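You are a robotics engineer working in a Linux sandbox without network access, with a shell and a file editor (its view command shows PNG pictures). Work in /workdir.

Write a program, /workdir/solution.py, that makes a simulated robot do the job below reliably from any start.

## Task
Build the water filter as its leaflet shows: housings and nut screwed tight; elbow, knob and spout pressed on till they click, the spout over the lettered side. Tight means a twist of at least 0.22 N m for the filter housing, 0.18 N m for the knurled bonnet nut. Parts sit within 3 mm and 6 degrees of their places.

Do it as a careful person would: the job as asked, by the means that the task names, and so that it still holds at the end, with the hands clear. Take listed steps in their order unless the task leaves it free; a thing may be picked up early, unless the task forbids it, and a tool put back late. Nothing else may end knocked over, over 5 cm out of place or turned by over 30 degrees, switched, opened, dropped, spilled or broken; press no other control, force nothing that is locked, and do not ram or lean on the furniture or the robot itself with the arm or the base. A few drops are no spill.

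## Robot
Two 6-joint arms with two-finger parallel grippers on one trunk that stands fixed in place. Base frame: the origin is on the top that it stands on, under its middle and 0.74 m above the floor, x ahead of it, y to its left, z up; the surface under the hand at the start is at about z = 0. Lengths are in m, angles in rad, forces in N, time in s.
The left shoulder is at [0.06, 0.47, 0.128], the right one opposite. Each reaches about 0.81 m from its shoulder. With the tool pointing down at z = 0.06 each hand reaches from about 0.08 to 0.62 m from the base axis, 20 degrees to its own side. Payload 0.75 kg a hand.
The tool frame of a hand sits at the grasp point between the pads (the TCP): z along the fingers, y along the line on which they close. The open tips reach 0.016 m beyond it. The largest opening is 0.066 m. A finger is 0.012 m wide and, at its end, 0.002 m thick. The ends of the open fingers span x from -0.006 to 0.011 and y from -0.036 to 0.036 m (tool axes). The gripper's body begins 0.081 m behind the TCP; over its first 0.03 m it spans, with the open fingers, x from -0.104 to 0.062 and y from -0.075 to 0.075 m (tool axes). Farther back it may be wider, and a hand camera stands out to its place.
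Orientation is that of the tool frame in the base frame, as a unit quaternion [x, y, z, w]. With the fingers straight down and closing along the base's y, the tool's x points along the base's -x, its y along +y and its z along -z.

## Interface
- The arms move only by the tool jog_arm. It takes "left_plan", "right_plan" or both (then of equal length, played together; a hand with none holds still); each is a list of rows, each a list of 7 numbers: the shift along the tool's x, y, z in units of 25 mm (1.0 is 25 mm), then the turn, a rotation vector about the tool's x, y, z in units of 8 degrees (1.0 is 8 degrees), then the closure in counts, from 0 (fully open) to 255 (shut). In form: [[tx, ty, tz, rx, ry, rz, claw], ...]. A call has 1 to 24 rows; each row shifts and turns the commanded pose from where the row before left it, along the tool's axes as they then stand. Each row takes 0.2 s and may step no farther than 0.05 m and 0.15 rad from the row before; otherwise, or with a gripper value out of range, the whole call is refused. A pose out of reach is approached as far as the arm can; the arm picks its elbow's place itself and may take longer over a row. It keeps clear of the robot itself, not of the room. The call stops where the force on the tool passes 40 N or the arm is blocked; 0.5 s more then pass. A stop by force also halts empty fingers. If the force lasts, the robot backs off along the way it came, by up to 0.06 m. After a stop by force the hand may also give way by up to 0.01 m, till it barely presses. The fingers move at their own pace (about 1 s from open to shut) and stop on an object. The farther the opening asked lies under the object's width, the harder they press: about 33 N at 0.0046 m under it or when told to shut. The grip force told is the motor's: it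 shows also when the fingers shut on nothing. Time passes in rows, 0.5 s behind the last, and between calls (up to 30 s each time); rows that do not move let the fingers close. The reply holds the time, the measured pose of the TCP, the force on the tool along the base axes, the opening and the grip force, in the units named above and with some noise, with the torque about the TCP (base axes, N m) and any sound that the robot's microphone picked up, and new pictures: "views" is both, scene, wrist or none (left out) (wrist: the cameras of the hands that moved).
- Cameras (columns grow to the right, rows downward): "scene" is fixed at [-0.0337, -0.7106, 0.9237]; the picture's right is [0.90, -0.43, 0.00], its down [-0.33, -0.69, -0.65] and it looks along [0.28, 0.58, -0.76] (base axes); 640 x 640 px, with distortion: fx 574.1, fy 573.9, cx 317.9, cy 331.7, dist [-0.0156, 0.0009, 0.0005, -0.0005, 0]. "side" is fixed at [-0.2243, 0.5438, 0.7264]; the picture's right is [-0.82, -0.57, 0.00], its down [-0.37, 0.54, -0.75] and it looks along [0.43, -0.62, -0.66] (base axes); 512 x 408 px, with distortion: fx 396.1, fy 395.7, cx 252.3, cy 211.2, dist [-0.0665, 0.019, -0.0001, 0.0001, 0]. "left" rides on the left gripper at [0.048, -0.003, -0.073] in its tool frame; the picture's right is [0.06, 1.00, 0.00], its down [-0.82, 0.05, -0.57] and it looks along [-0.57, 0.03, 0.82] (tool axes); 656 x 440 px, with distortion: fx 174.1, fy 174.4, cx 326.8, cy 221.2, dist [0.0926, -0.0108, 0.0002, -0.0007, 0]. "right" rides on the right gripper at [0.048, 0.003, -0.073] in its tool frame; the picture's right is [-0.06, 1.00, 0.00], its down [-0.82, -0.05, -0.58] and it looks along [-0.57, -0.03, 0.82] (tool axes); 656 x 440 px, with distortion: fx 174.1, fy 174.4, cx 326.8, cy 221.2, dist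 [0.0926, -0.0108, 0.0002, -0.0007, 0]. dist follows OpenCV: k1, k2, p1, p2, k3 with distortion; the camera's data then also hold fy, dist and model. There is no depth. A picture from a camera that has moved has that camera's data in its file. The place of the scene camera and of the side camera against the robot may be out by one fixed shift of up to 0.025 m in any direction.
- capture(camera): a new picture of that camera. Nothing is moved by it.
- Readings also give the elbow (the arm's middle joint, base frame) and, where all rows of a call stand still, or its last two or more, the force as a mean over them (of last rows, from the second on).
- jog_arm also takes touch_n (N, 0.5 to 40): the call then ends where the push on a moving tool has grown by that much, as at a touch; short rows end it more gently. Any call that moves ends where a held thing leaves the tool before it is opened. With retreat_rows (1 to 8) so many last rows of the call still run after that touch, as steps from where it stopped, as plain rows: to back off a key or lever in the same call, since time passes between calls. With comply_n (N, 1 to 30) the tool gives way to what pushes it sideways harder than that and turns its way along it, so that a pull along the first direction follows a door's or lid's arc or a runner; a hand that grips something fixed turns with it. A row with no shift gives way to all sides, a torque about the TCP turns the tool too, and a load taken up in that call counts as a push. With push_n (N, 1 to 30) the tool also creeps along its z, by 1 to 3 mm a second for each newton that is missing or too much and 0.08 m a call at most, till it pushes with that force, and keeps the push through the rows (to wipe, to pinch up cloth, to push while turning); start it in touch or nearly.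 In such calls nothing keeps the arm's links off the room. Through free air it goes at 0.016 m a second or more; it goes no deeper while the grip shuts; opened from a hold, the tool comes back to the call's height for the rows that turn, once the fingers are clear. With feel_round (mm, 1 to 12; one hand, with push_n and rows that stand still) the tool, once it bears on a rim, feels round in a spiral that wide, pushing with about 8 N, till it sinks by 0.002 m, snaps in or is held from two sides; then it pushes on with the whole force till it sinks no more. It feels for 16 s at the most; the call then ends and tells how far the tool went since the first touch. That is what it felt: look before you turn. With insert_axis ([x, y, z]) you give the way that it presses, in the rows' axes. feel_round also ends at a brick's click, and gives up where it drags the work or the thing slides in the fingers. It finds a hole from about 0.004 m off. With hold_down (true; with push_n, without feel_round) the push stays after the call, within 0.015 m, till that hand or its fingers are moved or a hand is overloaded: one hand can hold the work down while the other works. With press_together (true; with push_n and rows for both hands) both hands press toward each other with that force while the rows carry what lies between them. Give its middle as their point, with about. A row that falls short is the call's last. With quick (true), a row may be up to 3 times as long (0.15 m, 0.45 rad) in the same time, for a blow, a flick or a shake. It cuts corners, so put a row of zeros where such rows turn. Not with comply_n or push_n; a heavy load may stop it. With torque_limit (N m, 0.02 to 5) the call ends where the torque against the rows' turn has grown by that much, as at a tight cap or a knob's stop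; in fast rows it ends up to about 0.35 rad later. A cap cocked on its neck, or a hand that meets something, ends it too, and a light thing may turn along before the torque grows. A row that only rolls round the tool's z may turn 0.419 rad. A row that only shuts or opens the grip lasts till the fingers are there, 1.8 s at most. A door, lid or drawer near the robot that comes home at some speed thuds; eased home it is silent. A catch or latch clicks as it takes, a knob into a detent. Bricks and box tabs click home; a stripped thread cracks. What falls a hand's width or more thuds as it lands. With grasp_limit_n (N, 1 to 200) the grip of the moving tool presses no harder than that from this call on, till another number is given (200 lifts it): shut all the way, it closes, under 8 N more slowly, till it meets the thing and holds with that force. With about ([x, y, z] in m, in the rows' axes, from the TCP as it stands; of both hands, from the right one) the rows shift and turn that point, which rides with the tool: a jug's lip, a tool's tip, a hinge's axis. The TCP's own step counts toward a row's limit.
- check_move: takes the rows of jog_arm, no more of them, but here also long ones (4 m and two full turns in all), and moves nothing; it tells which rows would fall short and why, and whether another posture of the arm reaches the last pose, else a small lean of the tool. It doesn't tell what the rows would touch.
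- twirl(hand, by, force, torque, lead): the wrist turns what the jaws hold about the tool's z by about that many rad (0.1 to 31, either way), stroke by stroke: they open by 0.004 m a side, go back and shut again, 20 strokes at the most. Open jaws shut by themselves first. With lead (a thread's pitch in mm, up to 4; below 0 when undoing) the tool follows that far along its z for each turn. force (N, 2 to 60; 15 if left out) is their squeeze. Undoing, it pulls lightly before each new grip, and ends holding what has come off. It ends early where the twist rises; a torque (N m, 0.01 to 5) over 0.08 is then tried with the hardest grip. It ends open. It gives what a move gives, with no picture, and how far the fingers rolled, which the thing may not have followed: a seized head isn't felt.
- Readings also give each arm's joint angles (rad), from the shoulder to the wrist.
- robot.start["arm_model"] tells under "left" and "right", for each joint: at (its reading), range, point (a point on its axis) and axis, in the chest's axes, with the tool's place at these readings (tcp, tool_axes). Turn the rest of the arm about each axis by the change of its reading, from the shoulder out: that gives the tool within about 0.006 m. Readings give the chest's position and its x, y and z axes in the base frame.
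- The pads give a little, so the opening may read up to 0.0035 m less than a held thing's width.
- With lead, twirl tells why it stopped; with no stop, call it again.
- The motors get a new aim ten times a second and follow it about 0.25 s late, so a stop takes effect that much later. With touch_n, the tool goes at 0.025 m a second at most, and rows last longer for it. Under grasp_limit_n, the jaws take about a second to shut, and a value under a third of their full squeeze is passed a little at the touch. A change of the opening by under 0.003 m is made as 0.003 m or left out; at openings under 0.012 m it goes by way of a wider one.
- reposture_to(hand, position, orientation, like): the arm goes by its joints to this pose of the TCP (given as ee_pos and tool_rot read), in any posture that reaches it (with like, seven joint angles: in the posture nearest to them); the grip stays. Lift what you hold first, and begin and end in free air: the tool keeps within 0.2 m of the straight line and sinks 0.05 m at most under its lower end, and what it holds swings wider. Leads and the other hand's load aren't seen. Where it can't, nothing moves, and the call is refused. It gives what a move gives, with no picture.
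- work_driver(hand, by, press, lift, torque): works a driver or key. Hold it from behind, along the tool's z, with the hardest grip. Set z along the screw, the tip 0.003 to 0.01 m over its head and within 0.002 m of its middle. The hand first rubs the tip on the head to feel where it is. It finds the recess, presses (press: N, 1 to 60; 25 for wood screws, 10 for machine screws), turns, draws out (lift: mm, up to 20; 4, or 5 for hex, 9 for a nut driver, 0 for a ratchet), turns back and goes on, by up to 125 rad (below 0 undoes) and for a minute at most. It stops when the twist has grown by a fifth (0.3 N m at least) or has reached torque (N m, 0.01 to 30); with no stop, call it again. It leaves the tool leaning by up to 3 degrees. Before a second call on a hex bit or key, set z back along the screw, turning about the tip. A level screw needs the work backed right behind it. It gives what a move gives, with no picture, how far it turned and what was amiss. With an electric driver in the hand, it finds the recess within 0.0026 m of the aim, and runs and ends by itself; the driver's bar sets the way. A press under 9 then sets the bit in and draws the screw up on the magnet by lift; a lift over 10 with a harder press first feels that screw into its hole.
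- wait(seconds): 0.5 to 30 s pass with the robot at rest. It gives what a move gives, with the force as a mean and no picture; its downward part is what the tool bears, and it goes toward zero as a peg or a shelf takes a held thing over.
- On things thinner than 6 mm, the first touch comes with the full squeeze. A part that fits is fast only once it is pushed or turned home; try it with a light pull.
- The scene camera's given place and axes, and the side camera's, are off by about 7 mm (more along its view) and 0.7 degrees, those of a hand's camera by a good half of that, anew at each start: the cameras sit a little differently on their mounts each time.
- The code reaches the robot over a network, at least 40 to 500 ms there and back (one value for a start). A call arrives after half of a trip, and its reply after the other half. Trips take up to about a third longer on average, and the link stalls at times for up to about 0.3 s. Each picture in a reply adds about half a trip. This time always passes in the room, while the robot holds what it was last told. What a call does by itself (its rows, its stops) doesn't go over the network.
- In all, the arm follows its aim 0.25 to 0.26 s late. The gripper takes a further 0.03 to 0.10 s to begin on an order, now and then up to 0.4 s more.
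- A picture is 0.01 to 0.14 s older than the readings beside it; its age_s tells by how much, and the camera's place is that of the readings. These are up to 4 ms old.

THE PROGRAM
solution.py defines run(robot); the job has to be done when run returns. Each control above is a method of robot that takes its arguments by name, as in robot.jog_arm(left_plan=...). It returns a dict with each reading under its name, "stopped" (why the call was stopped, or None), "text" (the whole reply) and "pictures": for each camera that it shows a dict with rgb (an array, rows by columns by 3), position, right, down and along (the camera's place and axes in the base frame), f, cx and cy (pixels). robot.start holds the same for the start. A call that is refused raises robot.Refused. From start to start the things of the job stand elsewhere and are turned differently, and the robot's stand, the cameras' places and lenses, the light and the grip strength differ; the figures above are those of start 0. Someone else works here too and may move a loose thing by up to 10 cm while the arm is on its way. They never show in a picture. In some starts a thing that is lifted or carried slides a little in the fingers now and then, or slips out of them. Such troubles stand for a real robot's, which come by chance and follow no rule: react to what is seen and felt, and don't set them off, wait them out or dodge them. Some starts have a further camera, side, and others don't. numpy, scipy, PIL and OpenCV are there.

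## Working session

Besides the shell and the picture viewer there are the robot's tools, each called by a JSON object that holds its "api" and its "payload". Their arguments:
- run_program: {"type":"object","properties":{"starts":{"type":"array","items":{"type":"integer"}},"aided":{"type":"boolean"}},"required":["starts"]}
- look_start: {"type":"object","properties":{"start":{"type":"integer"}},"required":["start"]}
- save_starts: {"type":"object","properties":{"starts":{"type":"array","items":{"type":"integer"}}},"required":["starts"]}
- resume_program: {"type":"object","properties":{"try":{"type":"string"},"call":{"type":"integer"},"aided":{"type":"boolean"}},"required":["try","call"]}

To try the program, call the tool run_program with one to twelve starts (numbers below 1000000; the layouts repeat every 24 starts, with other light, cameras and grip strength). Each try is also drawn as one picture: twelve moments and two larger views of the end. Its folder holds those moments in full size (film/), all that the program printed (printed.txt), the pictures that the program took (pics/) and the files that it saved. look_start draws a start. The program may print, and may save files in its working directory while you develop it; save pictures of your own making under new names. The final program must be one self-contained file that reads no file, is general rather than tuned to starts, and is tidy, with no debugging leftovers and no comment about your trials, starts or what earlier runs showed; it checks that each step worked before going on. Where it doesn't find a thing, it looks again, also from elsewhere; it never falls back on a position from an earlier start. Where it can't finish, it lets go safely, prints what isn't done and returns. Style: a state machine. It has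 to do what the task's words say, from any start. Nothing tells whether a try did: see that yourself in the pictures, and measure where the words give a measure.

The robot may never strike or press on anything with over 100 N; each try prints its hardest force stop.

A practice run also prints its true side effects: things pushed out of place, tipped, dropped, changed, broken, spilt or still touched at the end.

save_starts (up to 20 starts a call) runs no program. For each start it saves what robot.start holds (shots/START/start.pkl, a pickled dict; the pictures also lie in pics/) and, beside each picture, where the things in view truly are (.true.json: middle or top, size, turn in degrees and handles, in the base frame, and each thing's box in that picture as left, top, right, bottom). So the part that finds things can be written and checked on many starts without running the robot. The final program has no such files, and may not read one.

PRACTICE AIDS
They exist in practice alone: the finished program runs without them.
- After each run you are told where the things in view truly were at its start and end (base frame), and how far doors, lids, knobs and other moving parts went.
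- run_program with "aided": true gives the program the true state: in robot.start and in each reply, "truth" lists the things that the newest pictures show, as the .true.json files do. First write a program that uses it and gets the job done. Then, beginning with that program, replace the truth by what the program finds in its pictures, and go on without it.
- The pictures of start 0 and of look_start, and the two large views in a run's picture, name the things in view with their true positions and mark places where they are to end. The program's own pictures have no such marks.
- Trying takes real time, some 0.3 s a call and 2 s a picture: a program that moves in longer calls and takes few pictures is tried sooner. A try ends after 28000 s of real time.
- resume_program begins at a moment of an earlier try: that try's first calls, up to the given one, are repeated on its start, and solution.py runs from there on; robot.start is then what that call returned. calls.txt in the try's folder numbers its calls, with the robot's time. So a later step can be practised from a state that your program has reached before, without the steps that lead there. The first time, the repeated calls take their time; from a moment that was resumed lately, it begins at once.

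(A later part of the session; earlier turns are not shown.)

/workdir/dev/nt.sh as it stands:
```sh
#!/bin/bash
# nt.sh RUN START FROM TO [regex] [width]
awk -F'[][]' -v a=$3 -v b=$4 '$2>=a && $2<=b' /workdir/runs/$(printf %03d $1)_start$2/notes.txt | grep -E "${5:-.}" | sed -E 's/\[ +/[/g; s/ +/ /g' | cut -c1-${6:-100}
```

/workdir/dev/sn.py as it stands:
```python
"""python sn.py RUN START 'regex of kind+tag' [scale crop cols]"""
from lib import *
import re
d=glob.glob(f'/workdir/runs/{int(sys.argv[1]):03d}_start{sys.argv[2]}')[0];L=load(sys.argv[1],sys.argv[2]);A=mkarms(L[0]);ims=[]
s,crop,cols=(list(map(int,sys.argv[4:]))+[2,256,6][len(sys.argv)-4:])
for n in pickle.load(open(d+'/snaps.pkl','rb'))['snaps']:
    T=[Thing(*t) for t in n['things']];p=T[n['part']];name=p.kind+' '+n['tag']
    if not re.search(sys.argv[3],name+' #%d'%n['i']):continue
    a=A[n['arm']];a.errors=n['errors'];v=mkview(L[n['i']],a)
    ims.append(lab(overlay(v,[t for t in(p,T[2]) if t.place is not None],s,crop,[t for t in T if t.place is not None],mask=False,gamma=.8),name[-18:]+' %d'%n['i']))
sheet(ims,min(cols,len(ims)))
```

{"api": "run_program", "payload": {"starts": [6,7,8,9,10,11,12,13,14,16,17,18], "aided": true}}

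```text
start 6: the program ran to its end; ended at 1308 s after 739 calls; force stops 0; side effects: none; picture: runs/021_start6/film.png
truly, at the start (base frame, m): filter base middle [0.194, -0.031, 0.028], turned -84.0 degrees; green check valve middle [0.138, 0.184, 0.006], turned -69.0 degrees; red gasket middle [0.125, 0.347, 0.014], turned -107.0 degrees; pleated sediment cartridge middle [0.248, 0.187, 0.043], turned -98.0 degrees; cartridge stopper middle [0.259, -0.348, 0.024], turned -78.0 degrees; red gasket middle [0.099, 0.259, 0.014], turned -107.0 degrees; carbon cartridge middle [0.263, 0.297, 0.043], turned -58.0 degrees; cartridge stopper middle [0.264, -0.399, 0.024], turned -76.0 degrees; brass valve core middle [0.063, -0.193, 0.023], turned -80.0 degrees; spout collar middle [0.022, -0.25, 0.008], turned -57.0 degrees; inlet elbow middle [0.255, -0.281, 0.029], turned -87.0 degrees; filter housing middle [0.354, 0.106, 0.065], turned -103.0 degrees; filter housing middle [0.367, 0.241, 0.065], turned -82.0 degrees; knurled bonnet nut middle [0.337, -0.216, 0.007], turned -86.0 degrees; blue tap knob middle [0.348, -0.3, 0.012], turned -70.0 degrees; gooseneck spout middle [0.247, -0.455, 0.072], turned -86.0 degrees
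truly, at the end (base frame, m): filter base middle [0.195, -0.034, 0.028], turned -84.0 degrees; red gasket middle [0.187, 0.042, 0.033], turned -175.0 degrees; pleated sediment cartridge middle [0.187, 0.043, 0.087], turned -39.0 degrees; cartridge stopper middle [0.187, 0.042, 0.131], turned -25.0 degrees; red gasket middle [0.195, -0.042, 0.033], turned 3.0 degrees; carbon cartridge middle [0.196, -0.042, 0.087], turned -68.0 degrees; cartridge stopper middle [0.196, -0.042, 0.131], turned 23.0 degrees; brass valve core middle [0.202, -0.107, 0.053], turned -85.0 degrees; spout collar middle [0.209, -0.163, 0.038], turned 156.0 degrees; inlet elbow middle [0.18, 0.107, 0.061], turned -85.0 degrees; filter housing middle [0.196, -0.043, 0.1], turned -89.0 degrees; filter housing middle [0.187, 0.042, 0.1], turned -40.0 degrees; knurled bonnet nut middle [0.202, -0.107, 0.05], turned -73.0 degrees; blue tap knob middle [0.202, -0.107, 0.078], turned -23.0 degrees; gooseneck spout middle [0.187, -0.165, 0.096], turned -85.0 degrees; fittings rack middle [0.26, -0.364, 0.011], turned -85.0 degrees

start 7: the simulator could not run this start; take another

start 8: the simulator could not run this start; take another

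start 9: the simulator could not run this start; take another

start 10: the simulator could not run this start; take another

start 11: the program ran to its end; ended at 1659 s after 769 calls; force stops 0; side effects: none; picture: runs/021_start11/film.png
truly, at the start (base frame, m): filter base middle [0.166, -0.03, 0.028], turned -104.0 degrees; green check valve middle [0.019, 0.086, 0.006], turned -69.0 degrees; red gasket middle [0.031, 0.29, 0.014], turned -84.0 degrees; pleated sediment cartridge middle [0.169, 0.23, 0.043], turned -79.0 degrees; cartridge stopper middle [0.249, -0.358, 0.024], turned -86.0 degrees; red gasket middle [0.04, 0.199, 0.014], turned -84.0 degrees; carbon cartridge middle [0.287, 0.281, 0.043], turned -107.0 degrees; cartridge stopper middle [0.253, -0.408, 0.024], turned -86.0 degrees; brass valve core middle [0.12, -0.349, 0.023], turned -101.0 degrees; spout collar middle [0.047, -0.174, 0.008], turned -95.0 degrees; inlet elbow middle [0.244, -0.291, 0.029], turned -86.0 degrees; filter housing middle [0.347, 0.101, 0.065], turned -104.0 degrees; filter housing middle [0.381, 0.226, 0.065], turned -112.0 degrees; knurled bonnet nut middle [0.384, -0.286, 0.007], turned -88.0 degrees; blue tap knob middle [0.36, -0.34, 0.012], turned -108.0 degrees; gooseneck spout middle [0.236, -0.465, 0.072], turned -86.0 degrees
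truly, at the end (base frame, m): filter base middle [0.166, -0.032, 0.028], turned -104.0 degrees; green check valve middle [0.199, 0.098, 0.036], turned -71.0 degrees; red gasket middle [0.185, 0.042, 0.032], turned -48.0 degrees; pleated sediment cartridge middle [0.185, 0.042, 0.087], turned -29.0 degrees; cartridge stopper middle [0.185, 0.042, 0.131], turned -61.0 degrees; red gasket middle [0.165, -0.041, 0.032], turned -22.0 degrees; carbon cartridge middle [0.164, -0.04, 0.087], turned -118.0 degrees; cartridge stopper middle [0.164, -0.041, 0.131], turned -28.0 degrees; brass valve core middle [0.148, -0.104, 0.053], turned 29.0 degrees; spout collar middle [0.135, -0.157, 0.038], turned 135.0 degrees; inlet elbow middle [0.202, 0.105, 0.061], turned -105.0 degrees; filter housing middle [0.164, -0.041, 0.1], turned -95.0 degrees; filter housing middle [0.185, 0.042, 0.1], turned -96.0 degrees; knurled bonnet nut middle [0.148, -0.104, 0.05], turned -62.0 degrees; blue tap knob middle [0.148, -0.104, 0.078], turned 16.0 degrees; gooseneck spout middle [0.113, -0.154, 0.096], turned -101.0 degrees

start 12: the program ran to its end; ended at 1310 s after 629 calls; force stops 0; side effects: none; picture: runs/021_start12/film.png
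truly, at the start (base frame, m): filter base middle [0.18, -0.042, 0.028], turned -79.0 degrees; green check valve middle [0.048, 0.157, 0.006], turned -60.0 degrees; red gasket middle [0.112, 0.324, 0.014], turned -60.0 degrees; pleated sediment cartridge middle [0.234, 0.188, 0.043], turned -91.0 degrees; cartridge stopper middle [0.226, -0.398, 0.024], turned -90.0 degrees; red gasket middle [0.158, 0.244, 0.014], turned -60.0 degrees; carbon cartridge middle [0.354, 0.167, 0.043], turned -86.0 degrees; cartridge stopper middle [0.225, -0.448, 0.024], turned -90.0 degrees; brass valve core middle [0.092, -0.36, 0.023], turned -64.0 degrees; spout collar middle [0.025, -0.217, 0.008], turned -66.0 degrees; inlet elbow middle [0.226, -0.33, 0.029], turned -90.0 degrees; filter housing middle [0.365, 0.065, 0.065], turned -113.0 degrees; filter housing middle [0.408, 0.291, 0.065], turned -124.0 degrees; knurled bonnet nut middle [0.272, -0.249, 0.007], turned -113.0 degrees; blue tap knob middle [0.345, -0.292, 0.012], turned -107.0 degrees; gooseneck spout middle [0.199, -0.506, 0.072], turned -91.0 degrees
truly, at the end (base frame, m): filter base middle [0.182, -0.047, 0.028], turned -79.0 degrees; red gasket middle [0.167, 0.028, 0.032], turned -172.0 degrees; pleated sediment cartridge middle [0.167, 0.028, 0.087], turned -18.0 degrees; cartridge stopper middle [0.168, 0.028, 0.131], turned -94.0 degrees; red gasket middle [0.183, -0.055, 0.033], turned 6.0 degrees; carbon cartridge middle [0.183, -0.055, 0.087], turned -108.0 degrees; cartridge stopper middle [0.183, -0.055, 0.131], turned 13.0 degrees; brass valve core middle [0.092, -0.36, 0.023], turned -64.0 degrees; spout collar middle [0.206, -0.174, 0.038], turned -154.0 degrees; inlet elbow middle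 [0.155, 0.092, 0.061], turned -80.0 degrees; filter housing middle [0.183, -0.056, 0.1], turned -112.0 degrees; filter housing middle [0.168, 0.028, 0.1], turned -84.0 degrees; knurled bonnet nut middle [0.272, -0.249, 0.007], turned -113.0 degrees; blue tap knob middle [0.345, -0.292, 0.012], turned -107.0 degrees; gooseneck spout middle [0.185, -0.18, 0.096], turned -74.0 degrees; fittings rack middle [0.224, -0.413, 0.011], turned -90.0 degrees

start 13: the program ran to its end; ended at 1662 s after 807 calls; force stops 0; side effects: none; picture: runs/021_start13/film.png
truly, at the start (base frame, m): filter base middle [0.159, -0.036, 0.028], turned -75.0 degrees; green check valve middle [0.027, 0.091, 0.006], turned -89.0 degrees; red gasket middle [0.04, 0.329, 0.014], turned -57.0 degrees; pleated sediment cartridge middle [0.185, 0.204, 0.043], turned -107.0 degrees; cartridge stopper middle [0.238, -0.378, 0.024], turned -91.0 degrees; red gasket middle [0.09, 0.252, 0.014], turned -57.0 degrees; carbon cartridge middle [0.269, 0.292, 0.043], turned -62.0 degrees; cartridge stopper middle [0.237, -0.428, 0.024], turned -91.0 degrees; brass valve core middle [0.284, -0.251, 0.023], turned -52.0 degrees; spout collar middle [0.152, -0.251, 0.008], turned -69.0 degrees; inlet elbow middle [0.239, -0.311, 0.029], turned -91.0 degrees; filter housing middle [0.367, 0.192, 0.065], turned -64.0 degrees; filter housing middle [0.381, 0.307, 0.065], turned -74.0 degrees; knurled bonnet nut middle [0.31, -0.186, 0.007], turned -111.0 degrees; blue tap knob middle [0.331, -0.328, 0.012], turned -64.0 degrees; gooseneck spout middle [0.214, -0.483, 0.072], turned -91.0 degrees
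truly, at the end (base frame, m): filter base middle [0.16, -0.038, 0.028], turned -75.0 degrees; green check valve middle [0.124, 0.091, 0.036], turned -150.0 degrees; red gasket middle [0.139, 0.036, 0.032], turned 42.0 degrees; pleated sediment cartridge middle [0.14, 0.035, 0.087], turned -28.0 degrees; cartridge stopper middle [0.14, 0.035, 0.131], turned -88.0 degrees; red gasket middle [0.162, -0.047, 0.033], turned 11.0 degrees; carbon cartridge middle [0.162, -0.047, 0.087], turned -133.0 degrees; cartridge stopper middle [0.162, -0.046, 0.131], turned 16.0 degrees; brass valve core middle [0.179, -0.11, 0.053], turned -21.0 degrees; spout collar middle [0.194, -0.163, 0.038], turned 180.0 degrees; inlet elbow middle [0.122, 0.098, 0.061], turned -76.0 degrees; filter housing middle [0.162, -0.047, 0.1], turned -139.0 degrees; filter housing middle [0.14, 0.035, 0.1], turned -34.0 degrees; knurled bonnet nut middle [0.179, -0.11, 0.05], turned -106.0 degrees; blue tap knob middle [0.179, -0.11, 0.078], turned 0.0 degrees; gooseneck spout middle [0.173, -0.169, 0.096], turned -75.0 degrees

start 14: the simulator could not run this start; take another

start 16: the program ran to its end; ended at 1333 s after 762 calls; force stops 0; side effects: none; picture: runs/021_start16/film.png
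truly, at the start (base frame, m): filter base middle [0.202, -0.047, 0.028], turned -99.0 degrees; green check valve middle [0.276, 0.154, 0.006], turned -118.0 degrees; red gasket middle [0.069, 0.286, 0.014], turned -79.0 degrees; pleated sediment cartridge middle [0.26, 0.211, 0.043], turned -96.0 degrees; cartridge stopper middle [0.248, -0.358, 0.024], turned -80.0 degrees; red gasket middle [0.087, 0.196, 0.014], turned -79.0 degrees; carbon cartridge middle [0.221, 0.291, 0.043], turned -64.0 degrees; cartridge stopper middle [0.256, -0.407, 0.024], turned -80.0 degrees; brass valve core middle [0.02, -0.246, 0.023], turned -92.0 degrees; spout collar middle [0.123, -0.246, 0.008], turned -91.0 degrees; inlet elbow middle [0.237, -0.291, 0.029], turned -80.0 degrees; filter housing middle [0.336, 0.087, 0.065], turned -91.0 degrees; filter housing middle [0.443, 0.27, 0.065], turned -121.0 degrees; knurled bonnet nut middle [0.347, -0.208, 0.007], turned -75.0 degrees; blue tap knob middle [0.347, -0.294, 0.012], turned -67.0 degrees; gooseneck spout middle [0.245, -0.465, 0.072], turned -80.0 degrees
truly, at the end (base frame, m): filter base middle [0.202, -0.049, 0.028], turned -99.0 degrees; red gasket middle [0.214, 0.026, 0.033], turned -49.0 degrees; pleated sediment cartridge middle [0.214, 0.026, 0.087], turned -54.0 degrees; cartridge stopper middle [0.213, 0.026, 0.131], turned -70.0 degrees; red gasket middle [0.2, -0.058, 0.033], turned -2.0 degrees; carbon cartridge middle [0.201, -0.057, 0.087], turned -53.0 degrees; cartridge stopper middle [0.201, -0.057, 0.131], turned -23.0 degrees; brass valve core middle [0.19, -0.122, 0.053], turned -121.0 degrees; spout collar middle [0.182, -0.177, 0.038], turned 126.0 degrees; inlet elbow middle [0.225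, 0.091, 0.061], turned -103.0 degrees; filter housing middle [0.2, -0.058, 0.1], turned -104.0 degrees; filter housing middle [0.214, 0.026, 0.1], turned -121.0 degrees; knurled bonnet nut middle [0.19, -0.122, 0.05], turned -73.0 degrees; blue tap knob middle [0.19, -0.122, 0.078], turned -37.0 degrees; gooseneck spout middle [0.16, -0.174, 0.096], turned -98.0 degrees; fittings rack middle [0.249, -0.373, 0.011], turned -80.0 degrees

start 17: the simulator could not run this start; take another

start 18: the simulator could not run this start; take another
```

```bash
cd /workdir; for d in runs/021_*; do echo "$d $(grep '==' $d/notes.txt | tail -1)"; grep -E 'TROUBLE|MOVED|LIES|SLID|Error|Trouble:|thud|crack' $d/notes.txt | sed -E "s/'name': //; s/'size'[^]]*\],//; s/, 'box.*//" | cut -c1-150; done
```

```text
runs/021_start10 [0] == calibrate  t 0.0 real 0
runs/021_start11 [768] == finish spout t 1654.3 real 3051
[144] MOVED gasket [-21.   4.   0.]
[489] TROUBLE valve core grasp the fingers did not close on it
[508] LIES {'brass valve core', 'centre': [0.12, -0.349, 0.023],  'yaw': -101.0, 'tilt': 0, 'foot_top_z': [0.0, 0.046]}
[673] MOVED knob [21. 83.  0.]
runs/021_start12 [628] == finish spout t 1305.3 real 2296
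[487] TROUBLE valve core grasp the fingers did not close on it
[506] LIES {'brass valve core', 'centre': [0.092, -0.36, 0.023],  'yaw': -64.0, 'tilt': 0, 'foot_top_z': [0.0, 0.046]}
[517] TROUBLE valve core grasp the fingers did not close on it
[536] LIES {'brass valve core', 'centre': [0.092, -0.36, 0.023],  'yaw': -64.0, 'tilt': 0, 'foot_top_z': [0.0, 0.046]}
[547] TROUBLE valve core grasp the fingers did not close on it
[566] LIES {'brass valve core', 'centre': [0.092, -0.36, 0.023],  'yaw': -64.0, 'tilt': 0, 'foot_top_z': [0.0, 0.046]}
runs/021_start13 [806] == finish spout t 1656.8 real 3220
[47] TROUBLE check valve grasp it left the fingers
[65] LIES {'green check valve', 'centre': [0.026, 0.087, 0.006],  'yaw': -91.0, 'tilt': 0, 'foot_top_z': [0.0, 0.012]}
runs/021_start14 [0] == calibrate  t 0.0 real 0
runs/021_start16 [761] == finish spout t 1329.0 real 2702
[392] SAID heard: thud | stopped in row 7 (left hand): the held thing left the tool; the commanded pose is now the measured one
[392] TROUBLE housing bring it left the fingers
[410] LIES {'filter housing', 'centre': [0.442, 0.271, 0.065],  'yaw': -118.0, 'tilt': 0, 'foot_top_z': [0.0, 0.13]}
[705] MOVED collar [-26. -58.  -0.]
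runs/021_start17 [0] == calibrate  t 0.0 real 0
runs/021_start18 [0] == calibrate  t 0.0 real 0
runs/021_start6 [738] == finish spout t 1303.3 real 2680
runs/021_start7 [0] == calibrate  t 0.0 real 0
runs/021_start8 [0] == calibrate  t 0.0 real 0
runs/021_start9 [0] == calibrate  t 0.0 real 0
```

```bash
cd /workdir; free -m; for s in 7 8 10 18; do ls runs/021_start$s; tail -3 runs/021_start$s/notes.txt | cut -c1-150; tail -2 runs/021_start$s/printed.txt 2>/dev/null; done; for s in 6 11 12 13 16; do echo == $s; dev/nt.sh 21 $s 0 2000 'PLAN|SWEEP|pressed [0-9]' 60 | sed -E 's/^\[[0-9]+\] +//; s/PLAN //; s/lean //; s/yaws //; s/ \[.*//; s/ cartridge//' | tr '\n' ';'; echo; echo pecks $(grep peck runs/021_start$s/notes.txt | cut -d' ' -f1 | tr -d '[]' | tr '\n' ' '); done
```

```text
               total        used        free      shared  buff/cache   available
Mem:            3984         351        3634          13         226        3633
Swap:              0           0           0
notes.txt
pics
printed.txt
solution.py
[32] travel 14 margin 16 ends [47. 50.]
[34] travel 8 margin 26 ends [50. 49.]
[36] travel 11 margin 15 ends [50. 41.]
notes.txt
pics
printed.txt
solution.py
[32] travel 14 margin 16 ends [46. 50.]
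[34] travel 8 margin 26 ends [50. 49.]
[36] travel 11 margin 14 ends [48. 41.]
notes.txt
pics
printed.txt
solution.py
[32] travel 14 margin 17 ends [48. 50.]
[34] travel 8 margin 26 ends [49. 49.]
[36] travel 10 margin 14 ends [48. 41.]
notes.txt
pics
printed.txt
solution.py
[32] travel 14 margin 15 ends [46. 50.]
[34] travel 8 margin 26 ends [51. 49.]
[36] travel 10 margin 14 ends [49. 41.]
== 6
check valve left 0.7 0 -69 6;elbow right 3.1 -20 93 96;pressed 42.9;gasket left 8.3 0 -107 -174;pressed 29.6;gasket left 8.2 0 -107 6;pressed 30.0;sediment left -0.8 0 -53 6;carbon left 0.4 -10 -43 -54;stopper right 1.8 -10 12 66;pressed 120.3;stopper right 1.6 -10 -76 21;pressed 120.2;housing left 1.2 -20 -58 -39;SWEEP right 0.0 40;housing left -0.8 0 -37 6;SWEEP left 0.0 18;valve core right 2.0 -10 85 81;pressed 30.4;bonnet nut right 2.7 -20 34 66;SWEEP right -20.0 13;knob right 0.8 -10 35 81;pressed 65.7;collar right 1.3 0 93 -54;spout right -0.4 0 176 178;
pecks 80 81 83 84 249 250 251 294 295 297 298 299 300 301 302 303 304 305 349 488 661 662
== 11
check valve left 5.8 -30 -54 -60;elbow right 3.0 -20 94 75;pressed 42.5;gasket left 8.2 0 -84 -45;pressed 29.6;gasket left 8.1 0 -92 -15;pressed 29.0;sediment left -0.9 0 -64 -15;carbon left 0.1 -10 -32 -45;stopper right 2.2 -10 34 61;pressed 119.3;stopper right 1.6 -10 -71 -15;pressed 120.1;housing left 1.0 -20 -44 -30;SWEEP right 0.0 40;housing left -0.9 0 -37 -15;SWEEP left 0.0 21;valve core right 2.6 -20 -176 45;valve core right 3.4 -30 -101 30;pressed 31.0;bonnet nut right 4.4 -30 -13 30;SWEEP right -20.0 13;knob right 1.5 -20 27 45;knob right 2.0 20 177 -60;pressed 65.5;collar right 1.4 0 55 -75;spout right -0.5 0 -172 170;
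pecks 301 302 303 304 526 527 756
== 12
check valve left 0.7 0 -75 12;elbow right 3.1 -20 90 102;pressed 43.0;gasket left 8.2 0 -60 -168;pressed 29.6;gasket left 8.2 0 -60 12;pressed 29.6;sediment left -0.8 0 -61 12;carbon left 0.7 -10 -41 -63;stopper right 1.3 -10 30 27;pressed 119.2;stopper right 1.5 -10 -75 27;pressed 120.7;housing left 1.3 -20 -53 -48;SWEEP right 0.0 40;housing left -0.8 0 -34 12;SWEEP left 0.0 23;valve core right 4.1 20 71 -78;valve core right 4.8 20 71 -78;valve core right 4.8 20 71 -78;collar right 0.6 0 99 12;spout right 0.9 -10 175 -172;
pecks 248 249 250 251 252 253 254 255 257 258 259 260 261 262 263 264 265 266 267 307 308 309 353 613
== 13
check valve left 4.0 20 76 1;check valve left 5.9 -30 -106 -164;elbow right 3.1 -10 89 106;pressed 43.1;gasket left 8.5 0 123 -134;pressed 29.7;gasket left 8.2 0 -57 16;pressed 29.7;sediment left -0.8 0 -62 16;carbon left 0.3 -10 -47 -119;stopper right 1.3 -10 29 31;pressed 119.6;stopper right 1.5 -10 -76 31;pressed 120.1;housing left 1.2 -20 -49 -119;SWEEP right 0.0 40;housing left -0.8 0 -29 16;SWEEP left 0.0 16;valve core right 2.1 -10 53 91;pressed 30.7;bonnet nut right 2.7 -20 54 76;SWEEP right -20.0 13;knob right 0.7 -10 26 91;pressed 65.6;collar right 1.2 0 66 -44;spout right 0.5 -10 -177 -160;
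pecks 180 248 318 319 320 362 363 557 599 600 727 728 729
== 16
check valve left 2.0 0 92 -10;elbow right 3.0 -20 100 80;pressed 42.6;gasket left 8.2 0 -79 -40;pressed 29.7;gasket left 8.2 0 -79 5;pressed 30.4;sediment left -0.9 0 -51 -10;carbon left 1.0 -20 -49 -40;stopper right 1.7 -10 40 50;pressed 120.1;stopper right 1.6 -10 -65 -10;pressed 120.3;housing left 1.1 -20 -46 -55;SWEEP right 0.0 40;housing left 0.0 -10 -16 -25;housing left 0.0 -10 -28 -25;SWEEP left 0.0 18;valve core right 1.9 -10 103 65;pressed 31.2;bonnet nut right 2.8 -20 45 65;SWEEP right -20.0 13;knob right 0.7 -10 38 65;pressed 66.4;collar right 1.3 0 74 -70;collar right 1.3 0 75 -70;spout right -0.5 0 -166 174;
pecks 79 80 81 82 247 248 429 430 431 432 433 434 435 436 437 438 439 440 441 442 443 444 445 446 680
```

```bash
cd /workdir/dev && export OMP_NUM_THREADS=1 OPENBLAS_NUM_THREADS=1; ./nt.sh 21 12 478 488 'moved|TRUE|creep|pinch|PLAN' 150; ./nt.sh 21 13 40 48 'moved|TRUE|creep|pinch|PLAN|SAID' 150; python bias.py 021 | sed -E 's/\[ +/[/g; s/ +/ /g'; python sn.py 21 12 'valve core' 3 300 6
```

```text
[479] creep [-4.2 -5.1 -61.1]
[480] creep [-4.2 -5.1 -61.1]
[481] creep [-4.2 -5.1 -61.1]
[482] creep [-4.2 -5.1 -61.1]
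[483] creep [-4.2 -5.1 -61.1]
[484] creep [-4.2 -5.1 -61.1]
[486] part moved [0.2 0.1 0.1 0.1 0. -0. ] [0.348]
[486] TRUE at [290.1 -148.1 23. ] [0.0, 0.046] yaw 15.0 tilt 0 | mine [290.4 -145.7 23.7] | base [0.182, -0.047] -79.0
[488] TRUE trouble [290.1 -148.1 23. ] [0.0, 0.046] yaw 15.0 tilt 0 | mine [290.4 -145.7 23.7] | base [0.182, -0.047] -79.0
[41] part moved [1.4 -1.4 0.1 -0. -0. -0. ] [0.526]
[41] TRUE hover [-156.8 -94.6 6. ] [0.0, 0.012] yaw -14.0 tilt 0 | mine [-157. -94.4 6.1] | base [0.159, -0.036] -75.0
[43] creep [0.3 -0.2 -7.7]
[44] creep [0.5 -0.6 -1.2]
[45] part moved [-0.1 0.1 0.1 -0. 0. -0. ] [0.463]
[45] TRUE at [-156.8 -94.6 6. ] [0.0, 0.012] yaw -14.0 tilt 0 | mine [-157.1 -94.3 6.2] | base [0.159, -0.036] -75.0
[46] pinch [1.5 -0.1 13.7] gap 0.0092
[46] TRUE shut [-155.2 -96.1 7. ] [0.0, 0.013] yaw -13.0 tilt 7 | mine [-157.1 -94.4 6.2] | base [0.159, -0.036] -75.0
[47] SAID stopped in row 3 (left hand): the held thing left the tool; the commanded pose is now the measured one
[48] TRUE trouble [-153.2 -96.6 6. ] [0.0, 0.012] yaw -16.0 tilt 0 | mine [-157.1 -94.4 6.2] | base [0.159, -0.036] -75.0
check valve 5 med [-0.3 -0.3 -0.2 0.1 0.2] mad [1.3 0.1 0.5 0.3 0. ] x [-1.2 -0.2 -1.4 -0.3 2.1]
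elbow 5 med [-0.3 -0.2 -0.4 11.2 0.2] mad [0.7 0.7 0.1 0.1 0.2] x [0.6 -1.6 0. -0.8 -0.3]
gasket 10 med [0.2 -0. -1.7 12. 0. ] mad [0.6 0.5 0.6 0.2 0.2] x [-2. -0.4 0.7 0.4 0. 0.1 0.3 0.8 -0.5 0.2]
sediment cartridge 5 med [0. -0.3 -0.1 0.1 -0. ] mad [1.1 0.9 0.4 0.1 0.1] x [-0.9 0.4 -0.7 0. 1. ]
carbon cartridge 5 med [-0. 1. -0.3 0.2 0.1] mad [0.3 0.6 0.6 0.3 0.2] x [-0. 0.3 -0.2 -0.5 0. ]
stopper 10 med [-1.1 -0.1 -0.8 13.8 -0. ] mad [0.4 0.7 0.3 0.2 0.4] x [-0.8 -0.9 -1.6 -2.2 -2. -1.2 -1. -0.7 -0.4 -1.1]
housing 10 med [-2.2 0.7 -0.9 1.1 0.1] mad [1. 0.8 1.4 0.5 0.5] x [-3.1 -2. -3. -0.1 -2.5 2.1 -2.8 -1.7 -2.8 -0.2]
valve core 4 med [-1.6 -0.5 -1.1 1. -0.1] mad [0.6 0.2 0.4 0.1 0.3] x [-3.9 -1.7 -0.9 -1.4]
bonnet nut 4 med [-0.8 0. 0.4 -0.1 0.1] mad [1.7 0.9 0.5 0.8 0.2] x [-2.3 -1.9 0.3 0.5]
knob 4 med [-0.4 -0.4 -0.8 0.5 -0. ] mad [0.2 0.2 0.6 0.1 0.2] x [0.2 -0.5 -0.4 -0.7]
collar 5 med [0.4 -0.5 -0.6 0.3 -0.2] mad [0.3 0.5 0.2 0.2 0.4] x [0.6 1. -0.6 0.4 0.2]
spout 5 med [1.6 0.3 -2.3 9.1 -0.1] mad [1.5 0.3 0.6 0.6 0.7] x [-0.1 -1.3 1.6 2.6 1.7]
```

View /workdir/view/a.png

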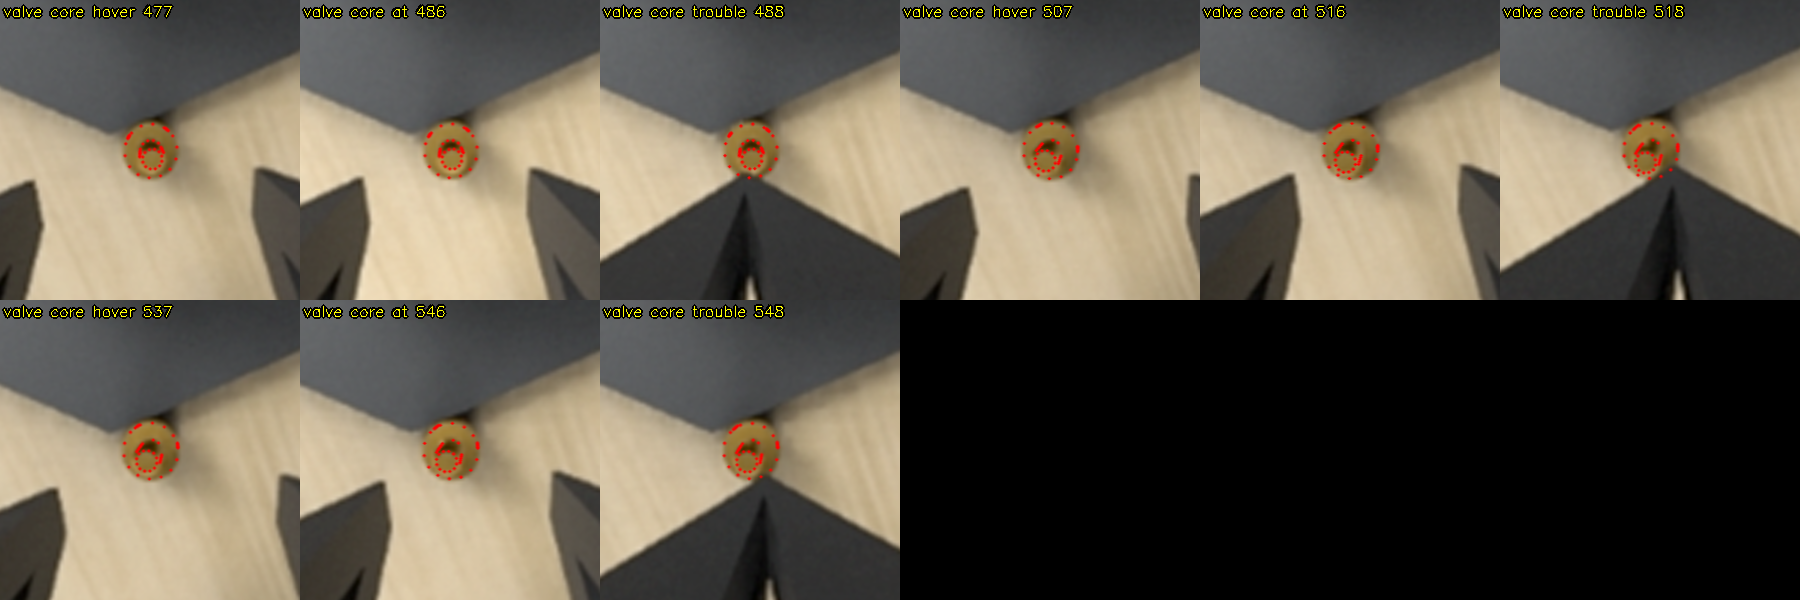

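```bash
cd /workdir/dev; dmesg 2>/dev/null | grep -i -E 'killed process' | tail -3 | cut -c1-200; cat ../runs/021_*/notes.txt | grep SAID | sed -E 's/^\[[0-9]+\] //; s/[0-9.]+/N/g' | sort | uniq -c | sort -rn | cut -c1-260; ./nt.sh 21 12 475 479 . 260;  ./nt.sh 21 11 476 481 'SAID|PLAN|creep' 200; ./nt.sh 21 11 140 146 'moved|TRUE|MOVED|PLAN' 170;  ./nt.sh 21 11 664 675 'moved|TRUE|MOVED|PLAN' 170; ./nt.sh 21 16 698 706 'moved|TRUE|MOVED|PLAN' 170
```

```text
     39 SAID right hand out of reach, approached as far as the arm can: row N (row N: the arm would meet the robot's body; short by N m and N rad)
     14 SAID heard: snap
      6 SAID taken
      1 SAID stopped in row N (left hand): the held thing left the tool; the commanded pose is now the measured one
      1 SAID heard: thud | stopped in row N (left hand): the held thing left the tool; the commanded pose is now the measured one
[476] == approach valve core t 969.0 real 1899
[476] travel 9 margin 2 ends [58. 17.]
[477] SAID right hand out of reach, approached as far as the arm can: row 10 (row 10: the arm would meet the robot's body; short by 0.012 m and 0.035 rad)
[477] part moved [3.3 4.2 0.1 0.2 -0.1 -0. ] [0.342]
[477] TRUE hover [290.1 -148.1 23. ] [0.0, 0.046] yaw 15.0 tilt 0 | mine [290.2 -145.8 23.6] | base [0.182, -0.047] -79.0
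[478] SAID right hand out of reach, approached as far as the arm can: row 1 (row 1: the arm would meet the robot's body; short by 0.007 m and 0.017 rad)
[479] SAID right hand out of reach, approached as far as the arm can: row 1 (row 1: the arm would meet the robot's body; short by 0.011 m and 0.017 rad)
[479] creep [-4.2 -5.1 -61.1]
[477] PLAN valve core right 2.6 lean -20 yaws -176 45
[479] SAID right hand out of reach, approached as far as the arm can: row 16 (row 16: the arm would meet the robot's body; short by 0.013 m and 0.105 rad)
[480] SAID right hand out of reach, approached as far as the arm can: row 3 (row 3: the arm would meet the robot's body; short by 0.005 m and 0.035 rad)
[481] SAID right hand out of reach, approached as far as the arm can: row 2 (row 2: the arm would meet the robot's body; short by 0.007 m and 0.017 rad)
[481] creep [-6. 0.5 -47. ]
[142] TRUE pressed [-75.4 0.8 33. ] [0.03, 0.035] yaw 56.0 tilt 0 | mine [-76. 0. 47.] | base [0.166, -0.03] -104.0
[144] base moved [0. 0.1 -0.2 1.7 -0.9 -1. ] [0.559]
[144] TRUE after [-75.4 0.8 33. ] [0.03, 0.035] yaw 56.0 tilt 0 | mine [-76. 0. 32.5] | base [0.166, -0.03] -104.0
[144] MOVED gasket [-21. 4. 0.]
[144] PLAN gasket left 8.1 lean 0 yaws -92 -15
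[145] part moved [0.3 8.9 0.3 -0.4 -0.5 0. ] [0.728]
[145] TRUE hover [-191.5 -191. 14. ] [0.012, 0.017] yaw 12.0 tilt 0 | mine [-189.8 -192.9 15.2] | base [0.166, -0.03] -104.0
[667] base moved [-0.2 -0.2 0.1 1.5 -1.4 -0.1] [0.634]
[667] TRUE after [74.2 -0. 50. ] [0.044, 0.057] yaw 42.0 tilt 0 | mine [74. -0. 50.] | base [0.166, -0.032] -104.0
[667] PLAN knob right 1.5 lean -20 yaws 27 45
[668] part moved [8.3 4.5 -0. -0. 0. 0. ] [0.005]
[668] TRUE hover [173.6 275.2 12. ] [0.0, 0.023] yaw -4.0 tilt 0 | mine [257.8 270.5 10.8] | base [0.166, -0.032] -104.0
[673] part moved [0.2 0.4 -0.3 -0. 0.1 -0. ] [-0.001]
[673] TRUE at [173.6 275.2 12. ] [0.0, 0.023] yaw -4.0 tilt 0 | mine [258. 270.8 10.6] | base [0.166, -0.032] -104.0
[673] MOVED knob [21. 83. 0.]
[674] PLAN knob right 2.0 lean 20 yaws 177 -60
[699] base moved [0. 0. 0.2 -0.2 0.3 -0.3] [0.715]
[699] TRUE after [74. -0.4 78. ] [0.066, 0.089] yaw 62.0 tilt 0 | mine [74. -0. 77.5] | base [0.202, -0.049] -99.0
[699] PLAN collar right 1.3 lean 0 yaws 74 -70
[700] part moved [-6.3 -8.6 0.1 -0.1 -0. -0. ] [0.016]
[700] TRUE hover [263.6 -72.7 8. ] [0.0, 0.016] yaw 9.0 tilt 0 | mine [203. -53.8 7.3] | base [0.202, -0.049] -99.0
[705] part moved [-0.3 -1. -0.1 -0.1 0. 0. ] [0.004]
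[705] TRUE at [263.6 -72.7 8. ] [0.0, 0.016] yaw 9.0 tilt 0 | mine [202.8 -54.8 7.2] | base [0.202, -0.049] -99.0
[705] MOVED collar [-26. -58. -0.]
[706] PLAN collar right 1.3 lean 0 yaws 75 -70
```

```bash
cd /workdir/dev; ./nt.sh 21 12 238 270 'peck|sink|host|TRUE (near|in)' 130 | cut -d']' -f2- | awk '{printf "%s;", $0} END {print ""}' | sed -E 's/\[[-0-9. ]+\] \[[-0-9. ]+\];/;/g' | cut -c1-1800;  ./nt.sh 21 16 411 450 'moved|peck|sink|host|TRUE (near|in|at)' 130 | cut -d']' -f2- | cut -c1-110 | head -44
```

```text
 host [0.549 -0.518 -0. ]; TRUE near [-75.5 -0.6 147. ] [0.136, 0.158] yaw -14.0 tilt 0 | mine [-75.2 -2.2 147.8] | base [0.18, -0.042] -79.0; sink [0.5 0.4 130.4] 0.1 ; sink [0.4 0.7 128.5] 0.1 ; sink [-0.2 0.5 128. ] 0.1 ; peck [0.5 1.1 131. ] ; peck [0.6 1.5 131. ] ; peck [0.6 1.8 131. ] ; peck [1. 1.4 131. ] ; peck [1.2 -0.1 131. ] ; peck [0. 2.7 131. ] ; peck [0.8 -0.8 131. ] ; peck [0.8 -1.1 131. ] ; sink [-0.1 -0.5 127. ] 0.1 ; sink [-0.4 -0.4 127. ] 0.1 ; peck [0.3 1.7 131. ] ; peck [0.3 1.7 131. ] ; peck [0.3 1.7 131. ] ; peck [0.4 2.2 131. ] ; peck [0.2 2.8 131. ] ; peck [0.3 3. 131. ] ; peck [0.3 3.3 131. ] ; peck [-0.3 3.7 131. ] ; peck [0.2 3.8 131. ] ; peck [1.8 1.7 131. ] ; peck [1.4 -0.3 131. ] ; sink [1.4 1.1 125.9] 0.1 ; sink [1.4 1.1 125.9] 0.1 ; sink [-1.8 0.3 124.4] 0.1 ; sink [-4.1 1.3 124.6] 0.1 ; TRUE in [-81. 2.5 135. ] [0.123, 0.146] yaw -15.0 tilt 1 | mine [-79.9 1.1 135.5] | base [0.18, -0.042] -79.0;
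 part moved [-0. 5.8 0.5 0.2 -1. 0. ] [0.424]
 part moved [0.4 -0.5 0.7 2.4 -0.6 0. ] [0.349]
 TRUE at [-352.6 187.1 65. ] [0.0, 0.13] yaw -19.0 tilt 0 | mine [-356.9 184.4 62. ] | base [0.202, -0.048] -9
 base moved [-2.2 -1.3 0.5 2. -3.2 14.4] [0.527]
 base moved [0.2 1. -0.5 4. -5.3 -9.3] [0.603]
 TRUE near [-74.3 2.4 118. ] [0.052, 0.184] yaw -18.0 tilt 1 | mine [-76.1 1.1 120.2] | base [0.202, -0.048] -
 sink [0.4 1.3 47.1] 0.1 [2.2 -5.9 3.4] [0.23 0.15 0.02]
 sink [-2.7 -1.3 43.1] 0.1 [-1.5 1.2 9.6] [-0.43 0.13 -0.06]
 sink [-2.7 -1.1 43. ] 0.1 [0. -3. 14.4] [0.53 0.15 0.05]
 peck [0.1 0.2 46. ] [-2.6 -0.3 43.1] [-0.3 -4.3 9. ]
 peck [0.1 0.2 46. ] [-1.7 0.2 42.9] [0.6 -4. 11.7]
 peck [0.1 0.2 46. ] [-2.5 -0.5 43. ] [-0.3 -0.6 9.1]
 peck [0.1 0.2 46. ] [-2.2 -0.3 43. ] [-1.4 -1.7 11.4]
 peck [0.1 0.2 46. ] [-1.8 -0.2 42.9] [-1.4 -1.2 12.2]
 peck [0.1 0.2 46. ] [-2.1 -0.4 42.9] [-0.3 -0.5 11.9]
 peck [0.1 0.2 46. ] [-1.9 -0. 42.8] [-0.8 -2.4 10.8]
 peck [0.1 0.2 46. ] [-2. -0.3 42.8] [-0.2 -1.6 9.5]
 peck [0.1 0.2 46. ] [-1.8 0.4 42.7] [0. -2.6 11.2]
 peck [0.1 0.2 46. ] [-1.9 -0.3 42.4] [-2.2 3.1 7.8]
 peck [0.1 0.2 46. ] [-1.8 -0.1 42.3] [-0.6 -1.5 12.2]
 peck [0.1 0.2 46. ] [-2. 0.3 42.3] [-1.3 0.7 11.9]
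 peck [0.1 0.2 46. ] [-1.8 0.5 42.2] [1.3 -2.4 11.4]
 peck [0.1 0.2 46. ] [-1.7 -0.1 42.2] [-3.5 5.7 8.8]
 peck [0.1 0.2 46. ] [-1.5 0.2 42.1] [0.8 -3. 11.8]
 peck [0.1 0.2 46. ] [-1.7 0.2 42.1] [-0.1 -2.5 11.9]
 peck [0.3 0.3 46. ] [-1.7 -0. 42.1] [-0.4 -1.3 12.3]
 peck [0.3 0.3 46. ] [-1.5 0.6 42. ] [1.1 -3.9 10.5]
 sink [-1.5 0.6 42. ] 0.1 [1.1 -3.9 10.5] [0.56 0.19 0.07]
 sink [-1.3 0.9 42. ] 0.1 [1.5 -5.4 8. ] [-0.14 -0.15 0. ]
 sink [-1.3 0.9 42. ] 0.1 [1.5 -5.4 8. ] [-0.14 -0.15 0. ]
 sink [-1.1 0.9 42. ] 0.1 [-0.4 -3.3 15.6] [0.39 0.24 0.01]
 TRUE in [-76. 0.1 106. ] [0.041, 0.171] yaw -22.0 tilt 0 | mine [-76.7 0.4 107. ] | base [0.202, -0.049] -99.
```

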